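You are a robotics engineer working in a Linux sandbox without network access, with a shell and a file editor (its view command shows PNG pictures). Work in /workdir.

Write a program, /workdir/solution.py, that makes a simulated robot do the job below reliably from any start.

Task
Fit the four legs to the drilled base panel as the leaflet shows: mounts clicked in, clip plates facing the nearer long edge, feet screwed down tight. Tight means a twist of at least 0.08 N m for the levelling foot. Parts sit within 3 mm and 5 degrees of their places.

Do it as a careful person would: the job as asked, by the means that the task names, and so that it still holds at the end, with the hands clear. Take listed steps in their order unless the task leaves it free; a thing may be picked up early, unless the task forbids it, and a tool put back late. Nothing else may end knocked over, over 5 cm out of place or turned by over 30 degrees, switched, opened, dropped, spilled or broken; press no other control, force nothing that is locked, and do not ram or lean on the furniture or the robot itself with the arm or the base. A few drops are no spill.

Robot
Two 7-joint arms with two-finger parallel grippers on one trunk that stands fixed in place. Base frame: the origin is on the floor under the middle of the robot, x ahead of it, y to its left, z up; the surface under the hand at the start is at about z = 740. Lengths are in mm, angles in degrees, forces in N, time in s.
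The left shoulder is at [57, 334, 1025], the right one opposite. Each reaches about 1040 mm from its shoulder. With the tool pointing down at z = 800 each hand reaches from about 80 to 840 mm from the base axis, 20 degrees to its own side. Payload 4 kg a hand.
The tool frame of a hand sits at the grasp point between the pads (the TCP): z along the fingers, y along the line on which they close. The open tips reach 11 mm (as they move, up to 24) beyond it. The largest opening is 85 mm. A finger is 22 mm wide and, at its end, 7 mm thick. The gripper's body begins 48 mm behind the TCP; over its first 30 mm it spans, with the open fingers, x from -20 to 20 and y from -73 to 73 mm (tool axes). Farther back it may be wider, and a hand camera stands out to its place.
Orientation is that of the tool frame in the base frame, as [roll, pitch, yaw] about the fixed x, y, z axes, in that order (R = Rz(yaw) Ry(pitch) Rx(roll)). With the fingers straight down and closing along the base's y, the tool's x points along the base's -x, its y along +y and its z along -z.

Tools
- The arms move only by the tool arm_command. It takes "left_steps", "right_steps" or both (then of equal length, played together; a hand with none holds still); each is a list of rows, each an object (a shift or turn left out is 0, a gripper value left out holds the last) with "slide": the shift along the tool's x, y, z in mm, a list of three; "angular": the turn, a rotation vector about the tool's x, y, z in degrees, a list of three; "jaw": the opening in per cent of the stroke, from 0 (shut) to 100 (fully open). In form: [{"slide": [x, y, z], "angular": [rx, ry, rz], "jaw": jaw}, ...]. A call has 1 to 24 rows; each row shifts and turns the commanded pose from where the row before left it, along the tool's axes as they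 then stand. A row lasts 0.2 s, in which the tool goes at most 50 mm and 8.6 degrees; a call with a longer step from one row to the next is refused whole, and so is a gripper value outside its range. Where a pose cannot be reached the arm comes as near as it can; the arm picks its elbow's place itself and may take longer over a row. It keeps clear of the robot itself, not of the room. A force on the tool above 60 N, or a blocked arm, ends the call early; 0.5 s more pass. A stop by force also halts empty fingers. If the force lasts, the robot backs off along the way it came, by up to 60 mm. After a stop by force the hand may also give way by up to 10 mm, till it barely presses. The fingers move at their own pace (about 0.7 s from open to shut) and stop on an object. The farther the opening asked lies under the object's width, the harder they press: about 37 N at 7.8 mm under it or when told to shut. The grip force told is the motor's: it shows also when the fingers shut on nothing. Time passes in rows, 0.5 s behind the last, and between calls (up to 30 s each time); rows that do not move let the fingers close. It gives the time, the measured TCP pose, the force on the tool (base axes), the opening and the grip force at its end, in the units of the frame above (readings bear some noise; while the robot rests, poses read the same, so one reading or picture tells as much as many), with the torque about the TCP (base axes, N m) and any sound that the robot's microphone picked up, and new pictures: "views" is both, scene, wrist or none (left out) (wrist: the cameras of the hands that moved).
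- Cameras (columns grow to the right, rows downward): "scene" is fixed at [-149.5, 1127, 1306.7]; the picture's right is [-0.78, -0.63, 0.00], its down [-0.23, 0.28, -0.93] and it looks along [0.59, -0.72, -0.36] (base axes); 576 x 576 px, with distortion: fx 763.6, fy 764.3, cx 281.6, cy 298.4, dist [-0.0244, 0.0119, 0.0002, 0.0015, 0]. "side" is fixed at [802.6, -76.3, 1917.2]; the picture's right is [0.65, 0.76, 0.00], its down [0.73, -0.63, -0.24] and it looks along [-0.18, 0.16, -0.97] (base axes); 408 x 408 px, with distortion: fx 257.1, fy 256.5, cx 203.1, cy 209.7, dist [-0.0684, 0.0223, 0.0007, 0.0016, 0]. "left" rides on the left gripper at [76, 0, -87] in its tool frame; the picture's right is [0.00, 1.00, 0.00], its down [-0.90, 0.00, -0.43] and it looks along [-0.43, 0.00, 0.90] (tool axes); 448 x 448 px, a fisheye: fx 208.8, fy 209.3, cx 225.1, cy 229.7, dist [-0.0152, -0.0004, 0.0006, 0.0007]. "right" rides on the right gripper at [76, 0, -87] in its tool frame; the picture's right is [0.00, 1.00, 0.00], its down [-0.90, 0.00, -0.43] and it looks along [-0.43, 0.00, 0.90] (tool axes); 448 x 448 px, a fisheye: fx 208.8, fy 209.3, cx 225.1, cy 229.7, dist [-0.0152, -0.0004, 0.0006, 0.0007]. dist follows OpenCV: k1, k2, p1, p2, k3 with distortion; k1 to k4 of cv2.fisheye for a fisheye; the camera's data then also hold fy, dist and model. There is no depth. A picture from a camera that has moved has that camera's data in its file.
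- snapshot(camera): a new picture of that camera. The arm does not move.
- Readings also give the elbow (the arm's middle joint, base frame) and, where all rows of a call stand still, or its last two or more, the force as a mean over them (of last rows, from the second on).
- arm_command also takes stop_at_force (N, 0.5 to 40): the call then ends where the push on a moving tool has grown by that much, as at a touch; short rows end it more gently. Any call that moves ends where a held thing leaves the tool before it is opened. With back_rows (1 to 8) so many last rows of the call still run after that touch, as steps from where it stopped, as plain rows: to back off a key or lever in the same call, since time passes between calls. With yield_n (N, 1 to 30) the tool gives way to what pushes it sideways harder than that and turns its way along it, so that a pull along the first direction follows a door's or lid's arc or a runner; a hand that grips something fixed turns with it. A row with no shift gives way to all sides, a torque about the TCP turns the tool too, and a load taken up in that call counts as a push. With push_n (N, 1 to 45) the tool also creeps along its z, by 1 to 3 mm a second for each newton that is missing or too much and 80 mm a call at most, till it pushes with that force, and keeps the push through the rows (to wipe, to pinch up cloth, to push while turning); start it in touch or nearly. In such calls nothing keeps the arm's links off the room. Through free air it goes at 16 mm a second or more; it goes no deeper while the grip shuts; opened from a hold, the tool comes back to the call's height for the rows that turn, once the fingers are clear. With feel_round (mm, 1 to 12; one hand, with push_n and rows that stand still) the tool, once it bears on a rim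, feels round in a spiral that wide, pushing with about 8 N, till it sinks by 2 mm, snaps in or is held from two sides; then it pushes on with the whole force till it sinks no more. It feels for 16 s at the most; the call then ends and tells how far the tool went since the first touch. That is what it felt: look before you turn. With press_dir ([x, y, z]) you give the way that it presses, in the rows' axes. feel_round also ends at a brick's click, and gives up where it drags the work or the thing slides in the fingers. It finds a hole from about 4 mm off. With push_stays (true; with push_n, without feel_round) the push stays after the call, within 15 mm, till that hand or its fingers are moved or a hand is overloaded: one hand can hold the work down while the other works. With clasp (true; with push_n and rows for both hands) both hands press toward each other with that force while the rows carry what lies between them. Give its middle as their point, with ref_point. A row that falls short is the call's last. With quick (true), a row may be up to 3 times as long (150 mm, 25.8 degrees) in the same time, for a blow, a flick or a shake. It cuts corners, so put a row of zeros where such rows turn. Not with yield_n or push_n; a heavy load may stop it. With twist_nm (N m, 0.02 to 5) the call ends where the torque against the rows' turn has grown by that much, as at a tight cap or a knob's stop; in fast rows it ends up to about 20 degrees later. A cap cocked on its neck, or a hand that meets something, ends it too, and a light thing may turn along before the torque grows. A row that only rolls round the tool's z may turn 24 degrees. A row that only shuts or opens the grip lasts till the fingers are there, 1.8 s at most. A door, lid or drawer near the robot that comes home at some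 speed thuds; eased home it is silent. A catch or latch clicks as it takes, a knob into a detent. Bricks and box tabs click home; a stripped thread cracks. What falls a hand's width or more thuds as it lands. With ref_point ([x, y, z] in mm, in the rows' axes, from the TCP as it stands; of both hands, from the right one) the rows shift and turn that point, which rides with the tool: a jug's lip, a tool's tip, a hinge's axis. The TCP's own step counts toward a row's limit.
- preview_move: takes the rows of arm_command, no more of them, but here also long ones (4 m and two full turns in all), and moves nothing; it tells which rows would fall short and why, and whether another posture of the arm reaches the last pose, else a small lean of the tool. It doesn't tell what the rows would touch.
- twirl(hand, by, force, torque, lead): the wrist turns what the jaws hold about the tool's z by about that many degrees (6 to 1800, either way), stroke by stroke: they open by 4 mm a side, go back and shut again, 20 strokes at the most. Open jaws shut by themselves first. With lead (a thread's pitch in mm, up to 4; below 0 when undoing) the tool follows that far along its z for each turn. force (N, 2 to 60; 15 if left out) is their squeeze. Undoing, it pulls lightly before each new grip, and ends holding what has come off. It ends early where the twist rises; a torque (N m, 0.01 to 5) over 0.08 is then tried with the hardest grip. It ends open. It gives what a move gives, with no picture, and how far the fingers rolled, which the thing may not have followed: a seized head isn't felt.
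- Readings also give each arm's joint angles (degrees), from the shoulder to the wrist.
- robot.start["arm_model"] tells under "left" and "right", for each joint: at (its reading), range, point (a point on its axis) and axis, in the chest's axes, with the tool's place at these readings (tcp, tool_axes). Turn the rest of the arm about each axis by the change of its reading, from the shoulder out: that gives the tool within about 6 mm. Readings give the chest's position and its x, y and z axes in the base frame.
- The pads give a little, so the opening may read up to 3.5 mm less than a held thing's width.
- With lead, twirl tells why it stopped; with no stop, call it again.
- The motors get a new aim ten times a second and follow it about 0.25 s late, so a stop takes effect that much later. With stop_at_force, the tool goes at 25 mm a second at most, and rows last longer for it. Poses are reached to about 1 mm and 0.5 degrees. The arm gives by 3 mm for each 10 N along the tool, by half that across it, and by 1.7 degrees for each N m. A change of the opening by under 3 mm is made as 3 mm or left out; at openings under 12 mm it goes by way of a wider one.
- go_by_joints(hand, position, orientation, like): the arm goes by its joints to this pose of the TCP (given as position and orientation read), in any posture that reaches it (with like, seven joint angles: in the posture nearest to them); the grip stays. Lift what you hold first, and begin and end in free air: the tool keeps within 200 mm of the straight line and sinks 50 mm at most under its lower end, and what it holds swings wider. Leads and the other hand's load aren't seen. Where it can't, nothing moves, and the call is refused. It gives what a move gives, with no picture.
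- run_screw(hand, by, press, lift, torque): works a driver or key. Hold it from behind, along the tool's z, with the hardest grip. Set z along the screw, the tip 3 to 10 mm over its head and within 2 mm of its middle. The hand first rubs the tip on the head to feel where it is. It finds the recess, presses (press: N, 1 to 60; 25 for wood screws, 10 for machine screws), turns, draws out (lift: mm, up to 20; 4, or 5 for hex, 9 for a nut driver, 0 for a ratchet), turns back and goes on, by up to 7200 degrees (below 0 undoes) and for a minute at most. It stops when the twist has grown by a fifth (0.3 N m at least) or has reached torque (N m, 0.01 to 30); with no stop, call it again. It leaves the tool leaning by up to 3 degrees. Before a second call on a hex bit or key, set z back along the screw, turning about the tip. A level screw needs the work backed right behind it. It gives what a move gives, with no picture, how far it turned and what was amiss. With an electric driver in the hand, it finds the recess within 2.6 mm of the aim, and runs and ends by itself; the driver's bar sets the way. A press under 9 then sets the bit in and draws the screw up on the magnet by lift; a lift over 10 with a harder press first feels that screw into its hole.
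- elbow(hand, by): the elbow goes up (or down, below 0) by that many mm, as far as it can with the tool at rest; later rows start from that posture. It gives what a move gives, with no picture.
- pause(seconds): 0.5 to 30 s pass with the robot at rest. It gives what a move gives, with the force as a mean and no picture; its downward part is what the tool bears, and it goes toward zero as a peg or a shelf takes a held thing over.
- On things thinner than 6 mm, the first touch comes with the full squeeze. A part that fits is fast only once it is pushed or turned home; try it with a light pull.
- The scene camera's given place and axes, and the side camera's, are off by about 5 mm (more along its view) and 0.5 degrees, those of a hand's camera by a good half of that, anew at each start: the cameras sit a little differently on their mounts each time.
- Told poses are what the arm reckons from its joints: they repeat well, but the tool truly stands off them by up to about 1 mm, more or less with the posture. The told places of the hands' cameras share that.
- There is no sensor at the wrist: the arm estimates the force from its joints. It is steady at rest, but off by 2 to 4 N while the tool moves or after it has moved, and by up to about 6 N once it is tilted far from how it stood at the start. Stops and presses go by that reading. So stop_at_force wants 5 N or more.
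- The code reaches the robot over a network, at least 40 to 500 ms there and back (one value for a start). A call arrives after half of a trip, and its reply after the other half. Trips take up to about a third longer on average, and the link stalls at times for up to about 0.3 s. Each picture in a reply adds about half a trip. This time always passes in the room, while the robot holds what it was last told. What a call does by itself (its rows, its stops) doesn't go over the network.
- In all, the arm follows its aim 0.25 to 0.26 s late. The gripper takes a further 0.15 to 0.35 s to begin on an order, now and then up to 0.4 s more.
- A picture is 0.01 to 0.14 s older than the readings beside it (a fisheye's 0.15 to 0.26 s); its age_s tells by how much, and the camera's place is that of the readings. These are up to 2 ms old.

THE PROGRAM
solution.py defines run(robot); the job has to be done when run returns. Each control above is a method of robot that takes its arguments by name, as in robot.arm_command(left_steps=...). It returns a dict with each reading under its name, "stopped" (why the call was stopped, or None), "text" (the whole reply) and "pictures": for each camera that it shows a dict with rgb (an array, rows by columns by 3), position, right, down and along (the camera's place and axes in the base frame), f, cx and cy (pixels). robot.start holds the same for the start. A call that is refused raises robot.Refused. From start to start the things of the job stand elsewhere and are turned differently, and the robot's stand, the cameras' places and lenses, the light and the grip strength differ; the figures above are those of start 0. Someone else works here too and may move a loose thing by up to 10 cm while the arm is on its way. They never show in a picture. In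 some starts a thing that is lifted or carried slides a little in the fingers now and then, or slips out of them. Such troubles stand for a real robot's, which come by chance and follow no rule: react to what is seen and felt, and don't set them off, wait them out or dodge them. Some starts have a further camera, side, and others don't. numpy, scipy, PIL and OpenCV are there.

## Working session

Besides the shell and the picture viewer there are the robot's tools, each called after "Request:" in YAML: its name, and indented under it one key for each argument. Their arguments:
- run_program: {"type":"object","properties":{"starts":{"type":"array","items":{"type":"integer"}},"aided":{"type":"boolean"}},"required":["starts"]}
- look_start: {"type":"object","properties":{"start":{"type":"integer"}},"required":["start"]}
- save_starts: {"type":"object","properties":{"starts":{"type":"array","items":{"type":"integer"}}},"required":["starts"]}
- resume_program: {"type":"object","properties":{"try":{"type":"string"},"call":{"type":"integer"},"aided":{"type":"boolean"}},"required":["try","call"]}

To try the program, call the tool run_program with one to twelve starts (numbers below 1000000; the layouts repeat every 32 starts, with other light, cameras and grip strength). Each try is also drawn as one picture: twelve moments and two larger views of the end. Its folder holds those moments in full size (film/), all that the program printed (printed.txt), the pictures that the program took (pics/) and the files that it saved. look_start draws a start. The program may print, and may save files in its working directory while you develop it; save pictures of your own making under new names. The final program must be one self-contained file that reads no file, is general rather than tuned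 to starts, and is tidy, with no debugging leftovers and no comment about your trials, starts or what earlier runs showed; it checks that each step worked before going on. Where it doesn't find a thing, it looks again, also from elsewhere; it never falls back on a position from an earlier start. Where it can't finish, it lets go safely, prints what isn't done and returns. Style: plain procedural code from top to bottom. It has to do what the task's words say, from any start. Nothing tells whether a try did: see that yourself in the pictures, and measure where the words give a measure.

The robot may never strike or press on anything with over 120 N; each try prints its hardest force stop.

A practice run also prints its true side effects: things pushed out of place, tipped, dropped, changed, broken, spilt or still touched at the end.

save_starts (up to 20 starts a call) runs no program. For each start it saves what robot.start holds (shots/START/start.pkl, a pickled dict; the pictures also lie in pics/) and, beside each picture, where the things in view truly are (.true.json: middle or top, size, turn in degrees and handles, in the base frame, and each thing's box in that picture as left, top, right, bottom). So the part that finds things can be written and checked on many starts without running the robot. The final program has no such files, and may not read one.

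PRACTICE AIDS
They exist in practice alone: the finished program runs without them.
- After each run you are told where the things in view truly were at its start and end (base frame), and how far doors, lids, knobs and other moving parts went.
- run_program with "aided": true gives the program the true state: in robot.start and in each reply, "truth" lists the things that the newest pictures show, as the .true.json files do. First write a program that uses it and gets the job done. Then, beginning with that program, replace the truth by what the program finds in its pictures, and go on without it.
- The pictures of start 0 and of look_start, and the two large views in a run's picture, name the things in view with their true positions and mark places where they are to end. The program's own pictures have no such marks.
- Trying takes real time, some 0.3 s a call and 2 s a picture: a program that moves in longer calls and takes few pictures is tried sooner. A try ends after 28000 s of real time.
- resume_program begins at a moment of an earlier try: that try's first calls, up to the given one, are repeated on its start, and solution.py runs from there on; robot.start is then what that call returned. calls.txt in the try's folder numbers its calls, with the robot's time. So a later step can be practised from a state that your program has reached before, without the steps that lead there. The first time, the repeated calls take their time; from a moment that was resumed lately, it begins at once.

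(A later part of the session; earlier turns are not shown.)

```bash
        log('plate', yaw, contrast)
        return seat @ upright(0, 0, 0, yaw) if contrast > 0.12 else None
    starts = [raised(seat, up) for up in np.linspace(0, SEATS[kind][0] - SEATS[kind][2], 4)]
    others = [(PARTS["mount"]["solids"], seat_of(leg, "mount"))] if kind == "tube" else []
    T, quality = max((fit_part(kind, start, [cam], (2, 2, 5, 1, 1, 2), others) for start in starts), key=lambda fit: fit[1])
    log('seen', kind, np.linalg.inv(seat) @ T, quality)
    log('foot', kind, cam, leg)
    return T if quality > 0.55 and np.linalg.norm(T[:2, 3] - seat[:2, 3]) < 6 and lean(T) < 10 else None


def is_home(leg, kind, T):
    off = np.linalg.inv(seat_of(leg, kind)) @ T
    driven = leg["driven"] or (kind == "mount" and state["clicked"])
    return driven and off[2, 3] < 3.5 and (kind != "clip" or abs(heading(off)) < 2.6)


def fit_to_leg(robot, leg, kind, wanted):
    """Fits one part, again and again if need be; tells whether a picture has shown it home."""
    leg.update(driven=False, pushes=0)
    state["clicked"] = False
    for attempt in range(12):
        log('step', kind, leg["name"], attempt)
        try:
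            thing = None
            if attempt:
                free_hand(robot)
                last, T = state["hand"], inspect(robot, leg, kind)
                things[:] = [t for t in things if not (t.get("leg") is leg and t["kind"] == kind)]
                if T is None:
                    leg["driven"] = False
                    survey(robot, last)
                    if lacking(things):
                        survey(robot, other(last))
                else:
                    thing = {"kind": kind, "T": T, "leg": leg}
                    things[:] = [t for t in things if t.get("leg") or distance(t, T[:3, 3]) > 15] + [thing]
                    if is_home(leg, kind, T):
                        return True
            way = plan_fitting(leg, thing) if thing else choose(robot, leg, kind, wanted)
            if way["cost"] == np.inf:
                raise Trouble("the %s cannot be gripped in its seat" % kind)
            put_in(robot, leg, way)
        except (Trouble, robot.Refused) as trouble:
            print("%s leg, %s: %s" % (leg["name"], kind, trouble))
            state["avoided"] += state["tried"]
        state["tried"] = []
    return False

# ---------------------------------------------------------------- the job

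def assemble(robot, to_do):
    """Works through the leaflet's steps, and strikes each off the list once it is seen done."""
    for attempt in range(3):
        try:
            explore(robot)
            break
        except Trouble as trouble:
            print(trouble)
    else:
        return
    legs = {}
    for name, index in (("near right", 0), ("near left", 1), ("far right", 2), ("far left", 3)):
        hand = name.split()[1]
        legs[name] = {"name": name, "hand": hand, "facing": 180 if index < 2 else 0,
                      "place": leg_places(optics[hand]["panel"])[index]}
    while to_do:
        kind, name = to_do[0]
        wanted = sum(k == kind and legs[n]["hand"] == legs[name]["hand"] for k, n in to_do)
        if not fit_to_leg(robot, legs[name], kind, wanted):
            return
        to_do.pop(0)


def run(robot):
    note(robot.start)
    log('start', robot)
    names = ["far right", "near right", "far left", "near left"]
    to_do = [(kind, name) for kind, way in (("mount", 1), ("tube", -1), ("clip", 1), ("foot", -1)) for name in names[::way]]
    try:
        assemble(robot, to_do)
        free_hand(robot)
        for hand in SIDE:
            park(robot, hand)
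    except (Trouble, robot.Refused) as trouble:
        print(trouble)
    print("Not done: " + ", ".join("%s of the %s leg" % step for step in to_do) if to_do else "All four legs are fitted.")
    log('end')
EOF
sed -i 's/^from functools import lru_cache/from functools import lru_cache\nfrom itertools import product/' vis.py
python - <<'EOF'
s=open('/workdir/mot.py').read()
s=s.replace('''    park(robot, "left" if hand == "right" else "right")''','''    park(robot, other(hand))''')
s=s.replace('''def tool_pose(hand):''','''def other(hand):
    return "left" if hand == "right" else "right"


def tool_pose(hand):''')
s=s.replace("if not any(t is other for other in but)]","if not any(t is b for b in but)]").replace("not any(t is other for other in but)]","not any(t is b for b in but)]")
open('/workdir/mot.py','w').write(s)
s=open('/workdir/dev.py').read()
a=s.index("    elif what=='plan':"); b=s.index("    elif what=='end':")
s=s[:a]+'''    elif what=='plan':
        p=a[1]; say('plan',a[0],round(p['cost'],1),*((p['hand'],p['thing']['kind'],show(p['thing']['T']),'w',p['width'],'pitch',round(180-lean(p['grip'])),'open',p['opening'],'pick',waypoint(p['hand'],p['thing']['T']@p['grip']).round(),'goal',waypoint(p['hand'],p['goal']@p['grip']).round(),'lean',round(lean(p['goal']))) if 'grip' in p else ()))
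    elif what=='hold':
        F=frame(rotation=DOWN); say('hold',a[0],show(F@a[1]),'->',show(F@a[2]),round(a[3],2),'alt',round(a[5],2),*(('SLID',show(F@a[4])) if a[6] else ()))
    elif what=='height': say('  at',show(np.linalg.inv(a[1])@a[0]))
    elif what=='seen': say('seen',a[0],show(a[1]),round(a[2],2))
    elif what=='foot':
        if a[0]=='foot': say('plate after foot',*find_plate(a[1],seat_of(a[2],'clip')))
    elif what=='changes':
        if a[0]: say('changes',[(t['kind'],show(t['T']),round(t.get('quality',0),2),any(t is x for x in things)) for t in a[0]],len(a[1]))
    elif what=='travel':
        if a[2]: say('carry',len(a[1]),'rows z',(a[1][::max(1,len(a[1])//6),2]-TABLE).round().astype(int).tolist())
'''+s[b:]
s=s.replace("""        if o or r['stopped'] or extra:""","""        extra=[l for l in extra if not l.startswith('stops so far')]
        if o or r['stopped'] or extra:""")
s=s.replace("        if t is None or bench and things: say(","        if t is None or things: say(")
open('/workdir/dev.py','w').write(s)
EOF
./build.sh && cat > t30.py <<'EOF'
from t26 import *
from t20 import CEN
import time
from multiprocessing import Pool
sol.log=lambda *a:None
def setup(s,things):
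    sol.bench.clear(); sol.bench.update(s['bench']); sol.optics.update(s['optics']); sol.things[:]=things
    sol.state.update({'chest position':[0,0,1025],'chest axes':np.eye(3)})
def desc(p):
    if p['cost']==np.inf: return 'inf'
    h=p['hand']; a=waypoint(h,p['thing']['T']@p['grip']); b=waypoint(h,p['goal']@p['grip'])
    return f"c{p['cost']:.0f} {h[0]} w{p['width']} tilt{np.linalg.norm(a[4:]):.0f}>{np.linalg.norm(b[4:]):.0f} L{lean(p['goal']):.0f} fall{hang(p['goal']@p['grip'],p['width']):.0f}"
if __name__=='__main__':
    s=S[0]; setup(s,[])
    for k in PARTS:
        T=upright(600,400,740); g=[w for w in grips(k,T,(0,))][0]; print(k,g['grip'][:3,3].round(1),round(g['cost'],1))
    for k,p in PARTS.items():
        for rest,_ in p['rests'][1:]:
            out=[]; t0=time.time()
            for pos,yaw in (((560,400),0),((560,400),100),((560,400),200),((700,450),290),((470,330),45),((800,350),150)):
                th={'kind':k,'T':resting(k,turn((0,0,yaw))@turn(rest),(*pos,740))}; setup(s,[th])
                out.append(desc(cheapest(plan_staging(h,th) for h in SIDE)))
            print(k,rest,' | '.join(out),f'{(time.time()-t0)/6:.1f}s')
EOF
OMP_NUM_THREADS=1 timeout 550 python t30.py
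```

```text
mount [ 0.   0.  37.6] 1.5
tube [ 0.   0.  75.8] 0.1
foot [ 0.   0.  30.5] 0.1
clip [ 0.   0.  25.2] 2.9
mount (180, 0, 0) c62 l w69 tilt60>54 L66 fall20 | inf | c62 l w69 tilt60>54 L66 fall20 | inf | c62 l w69 tilt60>54 L66 fall20 | c62 l w69 tilt60>54 L66 fall20 1.7s
mount (58, 0, 0) c10 l w43 tilt22>36 L0 fall0 | c10 l w43 tilt22>36 L0 fall0 | c10 l w43 tilt22>36 L0 fall0 | c10 l w43 tilt58>0 L0 fall0 | c11 l w43 tilt6>52 L0 fall0 | c19 l w43 tilt13>60 L0 fall0 1.7s
mount (0, 63, 0) c11 l w43 tilt27>36 L0 fall0 | c11 l w43 tilt43>20 L0 fall0 | c11 l w43 tilt31>32 L0 fall0 | c11 l w43 tilt11>52 L0 fall0 | c11 l w43 tilt43>20 L0 fall0 | c11 l w43 tilt43>20 L0 fall0 1.5s
mount (101, 0, 0) c15 r w43 tilt57>44 L0 fall0 | c28 l w43 tilt21>60 L20 fall0 | c15 l w43 tilt45>56 L0 fall0 | c15 l w43 tilt57>44 L0 fall0 | c28 l w43 tilt21>60 L20 fall0 | c41 l w43 tilt17>54 L40 fall0 1.8s
mount (0, 122, 0) c34 l w43 tilt30>52 L40 fall0 | c30 l w43 tilt42>60 L20 fall0 | c31 r w43 tilt58>44 L20 fall0 | c34 l w43 tilt42>60 L20 fall0 | c30 l w43 tilt42>60 L20 fall0 | c30 l w43 tilt50>52 L20 fall0 1.5s
tube (90, 0, 0) c14 r w34 tilt54>36 L0 fall0 | c16 l w34 tilt30>60 L0 fall0 | c14 l w34 tilt58>32 L0 fall0 | c14 l w34 tilt58>32 L0 fall0 | c16 l w34 tilt30>60 L0 fall0 | inf 0.4s
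foot (180, 0, 0) inf | c58 r w53.5 tilt60>54 L66 fall13 | c61 r w53.5 tilt60>56 L66 fall21 | inf | inf | inf 1.6s
foot (42, 0, 0) c7 l w53.5 tilt18>24 L0 fall0 | c7 l w53.5 tilt6>36 L0 fall0 | c7 l w53.5 tilt10>32 L0 fall0 | c7 l w53.5 tilt26>16 L0 fall0 | c7 l w53.5 tilt2>40 L0 fall0 | c12 l w53.5 tilt14>56 L0 fall0 0.9s
foot (90, 0, 0) c12 r w53.5 tilt58>32 L0 fall0 | c12 l w53.5 tilt30>60 L0 fall0 | c12 l w53.5 tilt46>44 L0 fall0 | c12 l w53.5 tilt58>32 L0 fall0 | c13 l w53.5 tilt30>60 L0 fall0 | c33 l w53.5 tilt10>60 L40 fall0 1.1s
clip (0, 90, 0) c18 l w42.5 tilt30>60 L0 fall7 | c18 l w42.5 tilt30>60 L0 fall7 | c19 l w42.5 tilt30>60 L0 fall7 | c19 l w42.5 tilt30>60 L0 fall7 | c18 l w42.5 tilt30>60 L0 fall7 | c18 l w42.5 tilt46>44 L0 fall9 1.6s
clip (0, -90, 0) c23 l w42.5 tilt42>48 L0 fall15 | c18 l w42.5 tilt46>44 L0 fall7 | c18 l w42.5 tilt30>60 L0 fall7 | c19 l w42.5 tilt30>60 L0 fall7 | c19 l w42.5 tilt30>60 L0 fall7 | c32 l w42.5 tilt10>60 L40 fall0 0.8s
clip (90, 0, 0) c36 l w16 tilt0>50 L40 fall1 | c36 l w16 tilt0>50 L40 fall1 | c36 l w16 tilt0>50 L40 fall1 | c36 l w16 tilt0>50 L40 fall1 | c36 l w16 tilt0>50 L40 fall1 | c38 l w16 tilt8>50 L40 fall3 0.3s
```

```bash
cd /workdir && ls && wc -l vis.py mot.py job.py dev.py && cat job.py
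```

```text
bad.pkl
build.sh
cal0.pkl
cam.py
close.pkl
dev.py
drops.pkl
exp.py
job.py
lib0.py
mont.py
mot.py
o1.txt
o2.txt
old
ov.py
panels.pkl
pics
prep.py
runs
shots
showlog.py
sol.py
solution.py
start0
survey.pkl
t1.py
t10.py
t11.py
t12.py
t13.py
t14.py
t15.py
t16.py
t2.py
t20.py
t21.py
t22.py
t23.py
t24.py
t25.py
t26.py
t27.py
t28.py
t3.py
t30.py
t4.py
t5.py
t6.py
t7.py
t8.py
t9.py
tr.sh
v
vis.py
x_drop.py
  490 vis.py
  375 mot.py
  509 job.py
   57 dev.py
 1431 total

# ---------------------------------------------------------------- choosing a grip

ROUND = [(azimuth, 0) for azimuth in range(0, 360, 15)]
# Ways to grip: the width between the pads, the turns (azimuth, roll) of the closing line, the ends of the line
# along which the pads touch, and a cost.
GRIPS = {
    "mount": [(43, ROUND, ((0, 0, 15), (0, 0, 34)), 0),
              (51, [(0, 0), (180, 0)], ((-12, 0, 11), (12, 0, 11)), 6),
              (69, [(90, 0), (270, 0)], ((0, -12, 11), (0, 12, 11)), 6)],
    "tube": [(34, ROUND, ((0, 0, 58), (0, 0, 85)), 0)],
    "clip": [(42.5, [(azimuth, 0) for azimuth in (0, 180, -12, 12, 168, 192)], ((0, 0, 0), (0, 0, 16)), 0),
             (16, [(0, 90), (0, -90)], ((15, 0, 8), (31, 0, 8)), 6)],
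    "foot": [(53.5, ROUND, ((0, 0, 16), (0, 0, 29.5)), 0)],
}
TIP_PLACES = np.array([(x, 0, z) for x in np.arange(-10, 10.1, 2) for z in np.arange(-4, 20.1, 0.5)])
# Height of a part's base over the panel where it meets its seat, where it is surely in, and where it is home.
SEATS = {"mount": (0, -3.5, -9), "tube": (25, 21, 5.5), "clip": (90.5, 86, 25), "foot": (90.5, 89.3, 74)}


def grips(kind, T, pitches):
    """Ways to grip the part at T, each with its tool pose in the part's frame, its width and its cost."""
    for width, turns, ends, extra in GRIPS[kind]:
        line = np.linspace(*ends, 15)
        corners = np.array([(x, y * (width / 2 + 14), 0) for x in (-11, 11) for y in (-1, 1)])
        for (azimuth, roll), pitch in product(turns, pitches):
            centre = frame(line.mean(0), turn((0, 0, azimuth)) @ turn((roll, 0, 0)) @ turn((0, pitch, 0)) @ DOWN)
            axes = (T @ centre)[2, :3]
            if axes[2] > -0.49 or abs(axes[1]) > 0.45:
                continue
            body, touch = (apply(np.linalg.inv(centre), points) for points in (wire(kind), line))
            wider = body[np.abs(body[:, 1]) > width / 2 + 1.5] - TIP_PLACES[:, None]
            tips = apply(T @ centre, corners + TIP_PLACES[:, None])
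            free = (~np.any((np.abs(wider[..., 0]) < 13) & (wider[..., 2] < 2), axis=1)
                    & np.all(tips[..., 2] > ground(bench["panel"], tips) + 1.5, axis=1)
                    & (TIP_PLACES[:, 2] - body[:, 2].min() < 45))
            touch = touch - TIP_PLACES[:, None]
            depth = np.clip(np.minimum(11 - np.abs(touch[..., 0]), -touch[..., 2]) / 6, 0, 1).mean(1)
            score = np.where(free, depth - 0.004 * np.abs(TIP_PLACES[:, 0]) - 0.0005 * TIP_PLACES[:, 2], 0)
            if score.max() > 0.25:
                askew = kind in ("mount", "clip") and azimuth % 90 != 0
                yield {"grip": centre @ frame(TIP_PLACES[score.argmax()] - (0, 0, finger_tip(width))), "width": width,
                       "centre": line.mean(0), "cost": extra + 1.5 * askew + 8 * (1 - score.max()) + 20 * abs(axes[1])}


def crowding(solids, T, cloud):
    room = clearance(solids + HAND_BACK, T, cloud)
    return 30 / (room + 2) if room > -0.5 else np.inf


def effort(hand, T, beyond=0):
    """The strain of a tool pose, and more for each time that a pose like it has led to trouble."""
    alike = sum(np.linalg.norm(T[:3, 3] - p[:3, 3]) < 40 and np.trace(T[:3, :3].T @ p[:3, :3]) > 2.8 for p in state["avoided"])
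    return strain(hand, T, beyond) + 4 * alike


def cheapest(plans):
    return min(plans, key=lambda p: p["cost"], default={"cost": np.inf})


def plan(hand, thing, pitches, goals, cost_at):
    """The cheapest way for the hand to take the thing to one of the goals; cost_at(goal, way) prices that end."""
    T, cloud = thing["T"], obstacles([thing])
    ways, best = [], {"cost": np.inf}
    for way in grips(thing["kind"], T, pitches):
        tool = T @ way["grip"]
        cost = way["cost"] + effort(hand, tool)
        if cost < np.inf and headroom(HAND_BACK, tool, cloud[:0], 3) < 0:
            extra, opening = min((crowding(hand_solids(round(opening)), tool, cloud) + 20 / (opening - way["width"]), opening)
                                 for opening in (way["width"] + 10, min(way["width"] + 20, 85)))
            ways.append(dict(way, cost=cost + extra, opening=opening, hand=hand, thing=thing))
    for way in sorted(ways, key=lambda w: w["cost"])[:150]:
        for goal in goals if way["cost"] < best["cost"] else ():
            best = cheapest([best, dict(way, goal=goal, cost=way["cost"] + cost_at(goal, way))])
    return best


def seat_of(leg, kind):
    return leg["place"] @ upright(0, 0, SEATS[kind][2], {"mount": 90, "clip": leg["facing"]}.get(kind, 0))


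def over_seat(kind, goal, height):
    """The pose of a part this far above where it meets its seat."""
    return raised(goal, SEATS[kind][0] - SEATS[kind][2] + height)


def beside_seat(kind, goal, grip):
    """The tool pose from which the camera sees both the part in the hand and, straight below it, its seat."""
    tool = over_seat(kind, goal, 14) @ grip
    return frame(-70 * unit(tool[:3, 0] * (1, 1, 0))) @ tool


def plan_fitting(leg, thing):
    hand, kind = leg["hand"], thing["kind"]
    cloud = obstacles([thing] + [t for t in things if t.get("leg") is leg])
    cloud = cloud[np.linalg.norm(cloud[:, :2] - leg["place"][:2, 3], axis=1) < 230]

    def cost_at(goal, way):
        grip, fingers = way["grip"], hand_solids(round(way["width"] + 12))
        beside = beside_seat(kind, goal, grip)
        cost = effort(hand, over_seat(kind, goal, 4) @ grip, 20 * (kind == "foot")) + strain(hand, beside, 25) / 3
        if cost == np.inf or way["width"] != GRIPS[kind][0][0]:
            return np.inf
        cost += 0.4 * (180 - lean(grip)) + exposure(beside[None, :3, 3]) / 25 + 4 * (kind == "clip" and grip[0, 0] < 0)
        if kind == "foot":
            return cost
        return cost + crowding(fingers, goal @ grip, cloud) + crowding(fingers + [load_solid(kind, np.linalg.inv(grip))], beside, cloud)
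    goals = [seat_of(leg, kind) @ upright(0, 0, 0, yaw) for yaw in range(0, 360, PARTS[kind]["period"])]
    return plan(hand, thing, (0,) if kind == "foot" else (0, -5, 5, -10, 10), goals, cost_at)


def free_place(hand, but=()):
    """The place on the middle of the panel that is farthest from other things."""
    cloud, panel = obstacles(but), upright(*optics[hand]["panel"])
    places = [apply(panel, (x, SIDE[hand] * y, 0)) for x in (-30, 30, -75) for y in (20, -30)]
    return max(places, key=lambda p: min(np.linalg.norm(cloud[:, :2] - p[:2], axis=1).min(), 85))


def righted(T, left):
    """The rotation of T turned toward upright by the shortest way, until it leans by this much."""
    axis = np.cross(T[:3, 2], (0, 0, 1))
    return turn(unit(axis) * (lean(T) - left)) @ T[:3, :3]


def hang(tool, width):
    """How far over its place a part has to be let go, so that the hand stays off the panel."""
    return max(headroom(hand_solids(round(width + 12)) + HAND_BACK, tool, np.zeros((0, 3)), -2), 0)


def plan_staging(hand, thing):
    """A way to stand the thing on the middle of the panel, or to turn it there as far upright as the wrist allows."""
    kind, T = thing["kind"], thing["T"]
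    place, cloud = free_place(hand, [thing]), obstacles([thing])
    cloud = cloud[np.linalg.norm(cloud[:, :2] - place[:2], axis=1) < 400]
    if lean(T) < 10 and np.linalg.norm(T[:3, 3] - place) < 25:
        return {"cost": np.inf}

    def cost_at(goal, way):
        tool = goal @ way["grip"]
        cost = effort(hand, tool) + (10 + lean(goal) / 4) * (lean(goal) > 1)
        if cost == np.inf:
            return cost
        fall = hang(tool, way["width"])
        return cost + fall * (3 if kind == "tube" else 0.7) + crowding(hand_solids(round(way["width"] + 12)), raised(tool, fall), cloud)
    if lean(T) > 165:
        T = T @ frame(rotation=turn((179.9 - lean(T) + 0.5, 0, 0)))
    leans = [0] + [left for left in ((85,) if kind == "tube" else (20, 40, 66)) if left < lean(T) - 30]
    goals = [resting(kind, turn((0, 0, yaw)) @ righted(T, left), place) for left in leans for yaw in range(0, 360, 30)]
    return plan(hand, thing, range(-55, 56, 5) if lean(T) < 10 else range(-180, 180, 4), goals, cost_at)

# ---------------------------------------------------------------- handling a part

def hover(way):
    """The tool pose over a planned grip, from which the fingers go straight down."""
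    tool = way["thing"]["T"] @ way["grip"]
    return raised(tool, max(TABLE + 145 - tool[2, 3], 45))


def look_before_gripping(robot, way):
    """Checks from above that the thing and the way to its goal are as known, and refines the thing's pose."""
    hand, thing = way["hand"], way["thing"]
    kind, cam, others = thing["kind"], look(robot, hand), neighbours(thing["T"][:3, 3], [thing])
    yaws = (0, -22, 22, 45) if kind == "tube" and lean(thing["T"]) < 10 else (0,)
    T, quality = max((fit_part(kind, thing["T"] @ upright(0, 0, 0, yaw), [cam], (5, 5, 0.3, 0.1, 0.1, 5), others)
                      for yaw in yaws), key=lambda fit: fit[1])
    log('shot', hand, 'pick', cam, (kind, thing["T"], T, quality))
    moved = quality < SURE[kind] - 0.22 or np.linalg.norm(middle_of(kind, T) - middle_of(kind, thing["T"])) > 8
    if moved or has_changed(cam, np.linspace(T[:3, 3], way["goal"][:3, 3], 4)):
        raise Trouble("things are not where they were")
    thing["T"] = T


def pick_up(robot, way):
    """Grips the planned thing, and notes its pose in the tool frame."""
    hand, thing = way["hand"], way["thing"]
    state["tried"] = [thing["T"] @ way["grip"], way["goal"] @ way["grip"]]
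    take_over(robot, hand)
    travel(robot, hand, hover(way))
    if not thing.get("leg"):
        look_before_gripping(robot, way)
    kind, T, tool = thing["kind"], thing["T"], thing["T"] @ way["grip"]
    set_jaws(robot, hand, way["opening"])
    move(robot, hand, raised(hover(way), -10))
    move(robot, hand, tool, step=10, stop_at_force=12)
    if np.linalg.norm(tool_pose(hand)[:3, 3] - tool[:3, 3]) > 4:
        raise Trouble("the fingers met something on the way to the " + kind)
    set_jaws(robot, hand, 0)
    things[:] = [t for t in things if t is not thing]
    if abs(state[hand + "_finger_gap"] - way["width"] + 0.5) > 4:
        raise Trouble("the fingers did not close on the " + kind)
    hold = np.linalg.inv(tool_pose(hand)) @ T
    held.update(hand=hand, kind=kind, width=way["width"], centre=way["centre"],
                hold=frame((0, -apply(hold, way["centre"])[1], 0)) @ hold)


def carry(robot, tool):
    travel(robot, held["hand"], tool, load_solid(held["kind"], held["hold"]))


def measure_hold(cam):
    """Notes the part's pose in the fingers as the hand's camera sees it; tells whether it has slid."""
    kind, tool = held["kind"], cam["tool"]
    T = tool @ held["hold"]
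    centre, others = apply(T, held["centre"]), neighbours(T[:3, 3])
    kept, quality = fit_part(kind, T, [cam], (2, 2, 0.5, 1, 1, 8), others)
    slides = [raised(T, -down) for down in (4, 8, 12, 16)] + [frame(x * tool[:3, 0]) @ T for x in (-6, 6)]
    slides += [frame(centre, turn(angle * tool[:3, 1])) @ frame(-centre) @ T for angle in (-10, 10)]
    slid, better = max((fit_part(kind, start, [cam], (2, 2, 4, 5, 5, 8), others) for start in slides), key=lambda fit: fit[1])
    has_slid = better > max(quality + 0.08, 0.5) and np.abs(apply(slid, wire(kind)) - apply(kept, wire(kind))).max() > 3
    log('hold', kind, held["hold"], np.linalg.inv(tool) @ kept, quality, np.linalg.inv(tool) @ slid, better, has_slid)
    if kind == "clip" and quality < SURE[kind]:
        kept = T
    held["hold"] = np.linalg.inv(tool) @ (slid if has_slid else kept)
    return has_slid


def tool_for(goal):
    """The tool pose that puts the part held at the goal."""
    tool = within_reach(held["hand"], goal @ np.linalg.inv(held["hold"]))
    return frame(goal[:3, 3] - (tool @ held["hold"])[:3, 3]) @ tool


def let_go(robot, hand):
    """Opens the fingers a little if they press on something, draws them straight up and opens them wide."""
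    held.clear()
    if state[hand + "_finger_force"] > 5 and gap_of(hand) > 5:
        set_jaws(robot, hand, gap_of(hand) + 12)
    T = tool_pose(hand)
    if T[2, 3] < TABLE + 144:
        move(robot, hand, raised(T, max(TABLE + 150 - T[2, 3], 45)), step=15)
    if gap_of(hand) < 80:
        set_jaws(robot, hand, 85)


def set_down(robot, goal):
    """Puts the part held down gently at the goal."""
    hand, kind = held["hand"], held["kind"]
    fall = hang(tool_for(goal), held["width"])
    carry(robot, raised(tool_for(goal), fall + 14))
    cam = look(robot, hand)
    log('shot', hand, 'stage', cam, (kind, held["hold"]))
    if measure_hold(cam):
        move(robot, hand, raised(tool_for(goal), fall + 14))
    move(robot, hand, raised(tool_for(goal), fall or -3), step=2, stop_at_force=6)
    T = tool_pose(hand) @ held["hold"]
    things.append({"kind": kind, "T": resting(kind, righted(T, lean(goal)), (*middle_of(kind, T)[:2], bench["panel"][2]))})
    let_go(robot, hand)


def free_hand(robot):
    """Puts down what is still held, on the panel or else straight below, and lifts the hand clear."""
    hand = state["hand"]
    if held:
        T = tool_pose(hand) @ held["hold"]
        try:
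            set_down(robot, resting(held["kind"], righted(T, lean(T) * (lean(T) > 20)), free_place(hand)))
        except Trouble:
            if held:
                held.clear()
                move(robot, hand, raised(tool_pose(hand), TABLE - tool_pose(hand)[2, 3]), step=5, stop_at_force=6)
    let_go(robot, hand)


def distance(thing, place):
    return np.linalg.norm(middle_of(thing["kind"], thing["T"])[:2] - place[:2])


def choose(robot, leg, kind, wanted):
    """A way to take a part of this kind to the leg. A part that is toppled, out of the hand's reach or in the way
    is first stood on the middle of the panel."""
    hand = leg["hand"]
    for _ in range(6):
        loose = sorted((t for t in things if not t.get("leg")), key=lambda t: -SIDE[hand] * t["T"][1, 3])
        at_seat = [t for t in loose if distance(t, leg["place"][:3, 3]) < 62]
        own = [t for t in at_seat or loose if t["kind"] == kind][:wanted]
        direct = cheapest(plan_fitting(leg, t) for t in own if lean(t["T"]) < 10 and len(at_seat) < 2)
        log('plan', 'direct', direct)
        if direct["cost"] < 55:
            return direct
        way = cheapest(plan_staging(h, t) for t in at_seat or own for h in SIDE)
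        if way["cost"] == np.inf:
            if direct["cost"] < np.inf:
                return direct
            around = [t for t in loose if any(0 < distance(t, middle_of(kind, o["T"])) < 120 for o in own)]
            way = cheapest(plan_staging(h, t) for t in around for h in SIDE)
        log('plan', 'staging', way)
        if way["cost"] == np.inf:
            break
        toppled = lean(way["thing"]["T"]) > 10
        pick_up(robot, way)
        set_down(robot, way["goal"])
        if toppled:
            survey(robot, way["hand"])
    raise Trouble("no %s was found that can be gripped" % kind)

# ---------------------------------------------------------------- fitting a part

def locate_seat(leg, kind, cam):
    """Moves the leg's place to where the picture shows what takes this part: holes, socket or tube mouth."""
    place = leg["place"]
    if kind == "mount":
        holes = apply(place, PEGS)
        spots = find_spots(cam, place[:2, 3], (40, 50), place[2, 3], 0.25)[0]
        shifts = [s - h for h in holes for s in spots if np.linalg.norm(s - h) < 7]
        shift, seen = np.mean(shifts or [np.zeros(3)], 0), len(shifts) >= 3
        log('seat', kind, shift, len(shifts))
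    else:
        below = "mount" if kind == "tube" else "tube"
        T, quality = fit_part(below, seat_of(leg, below), [cam], (3, 3, 0.3, 0.05, 0.05, 0.5), outline=below == "mount")
        shift, seen = T[:3, 3] - place[:3, 3], quality > 0.5
        log('seat', kind, shift, quality)
    if not seen:
        raise Trouble("the seat for the %s was not seen" % kind)
    leg["place"] = frame((shift[0], shift[1], 0)) @ place


def nearest_seat(leg, kind):
    """Of the right poses for the part held, the one that it is turned least from."""
    seat = seat_of(leg, kind)
    twist = heading(tool_pose(leg["hand"]) @ held["hold"]) - heading(seat)
    return seat @ upright(0, 0, 0, twist if kind == "foot" else twist - wrap(twist, PARTS[kind]["period"]))


def aim(robot, leg, kind, goal):
    """Brings the part held to just over its seat, by one picture that shows them both."""
    hand = leg["hand"]
    carry(robot, beside_seat(kind, goal, np.linalg.inv(held["hold"])))
    cam = look(robot, hand)
    log('shot', hand, 'aim', cam, (kind, held["hold"], leg["place"]))
    if measure_hold(cam):
        if kind == "foot" or lean(cam["tool"] @ held["hold"]) > 12:
            raise Trouble("the %s slid in the fingers" % kind)
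        carry(robot, beside_seat(kind, goal, np.linalg.inv(held["hold"])))
    locate_seat(leg, kind, cam)
    goal = nearest_seat(leg, kind)
    move(robot, hand, tool_for(over_seat(kind, goal, 14)), step=18)
    move(robot, hand, tool_for(over_seat(kind, goal, 3)), step=5, stop_at_force=8)


def height_of(leg, hold):
    """How high over the panel the base of the part in the hand is."""
    log('height', (tool_pose(leg["hand"]) @ hold), leg["place"])
    return (tool_pose(leg["hand"]) @ hold)[2, 3] - leg["place"][2, 3]


def enter(robot, leg, kind):
    """Lowers the part with a light push, and feels for the way in if it bears on the rim; tells whether it is in."""
    twists = [{"angular": [0, 0, 2 * way]} for way in [1] * 4 + [-1] * 8 + [1] * 4]
    trials = [(8, [{}] * 8, {})] + [(8, twists, {})] * (kind == "tube") + [(12, [{}] * 4, {"feel_round": 3})]
    for force, rows, options in trials:
        press(robot, leg["hand"], force, rows, **options)
        if height_of(leg, held["hold"]) < SEATS[kind][1] or (kind == "mount" and state["clicked"]):
            return True
    return False


def click_in(robot, leg, hold):
    """Pushes a mount ever harder until it clicks; one that is fully down after repeated tries counts as in."""
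    leg["pushes"] += 1
    rocking = [{"angular": [0.4 * a, 0.4 * b, 0]} for a, b in [(1, 0), (0, 1), (-1, 0), (-1, 0), (0, -1), (0, -1), (1, 0), (0, 1)]]
    for force, rows in ((20, [{}] * 8), (32, [{}] * 8), (45, [{}] * 8), (45, rocking * 2)):
        if not state["clicked"]:
            press(robot, leg["hand"], force, rows)
            log('height', (tool_pose(leg["hand"]) @ hold), leg["place"])
    return state["clicked"] or (leg["pushes"] > 2 and height_of(leg, hold) < SEATS["mount"][2] + 2)


def slide_home(robot, leg, kind, hold):
    for force in (8, 10, 14, 20):
        press(robot, leg["hand"], force, [{}] * (24 if kind == "clip" and force == 8 else 10))
        if height_of(leg, hold) < SEATS[kind][2] + 2:
            return True
    return False


def screw_down(robot, hand):
    for _ in range(4):
        reply = note(robot.twirl(hand=hand, by=720, force=20, torque=0.15, lead=4))
        log('play', hand, reply, 'twirl')
        if reply["stopped"]:
            return "twist" in reply["stopped"]
    return False


def put_in(robot, leg, way):
    """Grips the part, takes it to its seat unless it is there already, and drives it home."""
    hand, kind, in_seat = leg["hand"], way["thing"]["kind"], bool(way["thing"].get("leg"))
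    pick_up(robot, way)
    if in_seat:
        goal = nearest_seat(leg, kind)
        T = tool_pose(hand) @ held["hold"]
        move(robot, hand, tool_for(frame(T[:3, 3], goal[:3, :3]) if kind == "clip" else T), step=5, stop_at_force=15)
    else:
        goal, state["clicked"] = way["goal"], False
    for attempt in range(3):
        if attempt or not in_seat:
            aim(robot, leg, kind, goal)
        if enter(robot, leg, kind):
            break
    else:
        raise Trouble("the %s did not go into its seat" % kind)
    hold = held["hold"]
    held.clear()
    if kind == "foot":
        if leg["driven"]:
            note(robot.twirl(hand=hand, by=-360, force=20, lead=-4))
        leg["driven"] = screw_down(robot, hand)
    else:
        leg["driven"] = click_in(robot, leg, hold) if kind == "mount" else slide_home(robot, leg, kind, hold)
    let_go(robot, hand)


def inspect(robot, leg, kind):
    """Looks at the leg from its clip plate's side; gives the pose of the part in its seat, or None if none is there."""
    hand, seat = leg["hand"], seat_of(leg, kind)
    take_over(robot, hand)
    view = leg["place"] @ upright(0, 0, 160 if kind == "foot" else 134, leg["facing"])
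    travel(robot, hand, pointing(view[:3, 3], heading(view) + 180))
    cam = look(robot, hand)
    log('shot', hand, 'check', cam, (kind, seat))
    if kind == "clip":
        yaw, contrast = find_plate(cam, seat)
        log('plate', yaw, contrast)
        return seat @ upright(0, 0, 0, yaw) if contrast > 0.12 else None
    starts = [raised(seat, up) for up in np.linspace(0, SEATS[kind][0] - SEATS[kind][2], 4)]
    others = [(PARTS["mount"]["solids"], seat_of(leg, "mount"))] if kind == "tube" else []
    T, quality = max((fit_part(kind, start, [cam], (2, 2, 5, 1, 1, 2), others) for start in starts), key=lambda fit: fit[1])
    log('seen', kind, np.linalg.inv(seat) @ T, quality)
    log('foot', kind, cam, leg)
    return T if quality > 0.55 and np.linalg.norm(T[:2, 3] - seat[:2, 3]) < 6 and lean(T) < 10 else None


def is_home(leg, kind, T):
    off = np.linalg.inv(seat_of(leg, kind)) @ T
    driven = leg["driven"] or (kind == "mount" and state["clicked"])
    return driven and off[2, 3] < 3.5 and (kind != "clip" or abs(heading(off)) < 2.6)


def fit_to_leg(robot, leg, kind, wanted):
    """Fits one part, again and again if need be; tells whether a picture has shown it home."""
    leg.update(driven=False, pushes=0)
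    state["clicked"] = False
    for attempt in range(12):
        log('step', kind, leg["name"], attempt)
        try:
            thing = None
            if attempt:
                free_hand(robot)
                last, T = state["hand"], inspect(robot, leg, kind)
                things[:] = [t for t in things if not (t.get("leg") is leg and t["kind"] == kind)]
                if T is None:
                    leg["driven"] = False
                    survey(robot, last)
                    if lacking(things):
                        survey(robot, other(last))
                else:
                    thing = {"kind": kind, "T": T, "leg": leg}
                    things[:] = [t for t in things if t.get("leg") or distance(t, T[:3, 3]) > 15] + [thing]
                    if is_home(leg, kind, T):
                        return True
            way = plan_fitting(leg, thing) if thing else choose(robot, leg, kind, wanted)
            if way["cost"] == np.inf:
                raise Trouble("the %s cannot be gripped in its seat" % kind)
            put_in(robot, leg, way)
        except (Trouble, robot.Refused) as trouble:
            print("%s leg, %s: %s" % (leg["name"], kind, trouble))
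            state["avoided"] += state["tried"]
        state["tried"] = []
    return False

# ---------------------------------------------------------------- the job

def assemble(robot, to_do):
    """Works through the leaflet's steps, and strikes each off the list once it is seen done."""
    for attempt in range(3):
        try:
            explore(robot)
            break
        except Trouble as trouble:
            print(trouble)
    else:
        return
    legs = {}
    for name, index in (("near right", 0), ("near left", 1), ("far right", 2), ("far left", 3)):
        hand = name.split()[1]
        legs[name] = {"name": name, "hand": hand, "facing": 180 if index < 2 else 0,
                      "place": leg_places(optics[hand]["panel"])[index]}
    while to_do:
        kind, name = to_do[0]
        wanted = sum(k == kind and legs[n]["hand"] == legs[name]["hand"] for k, n in to_do)
        if not fit_to_leg(robot, legs[name], kind, wanted):
            return
        to_do.pop(0)


def run(robot):
    note(robot.start)
    log('start', robot)
    names = ["far right", "near right", "far left", "near left"]
    to_do = [(kind, name) for kind, way in (("mount", 1), ("tube", -1), ("clip", 1), ("foot", -1)) for name in names[::way]]
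    try:
        assemble(robot, to_do)
        free_hand(robot)
        for hand in SIDE:
            park(robot, hand)
    except (Trouble, robot.Refused) as trouble:
        print(trouble)
    print("Not done: " + ", ".join("%s of the %s leg" % step for step in to_do) if to_do else "All four legs are fitted.")
    log('end')
```

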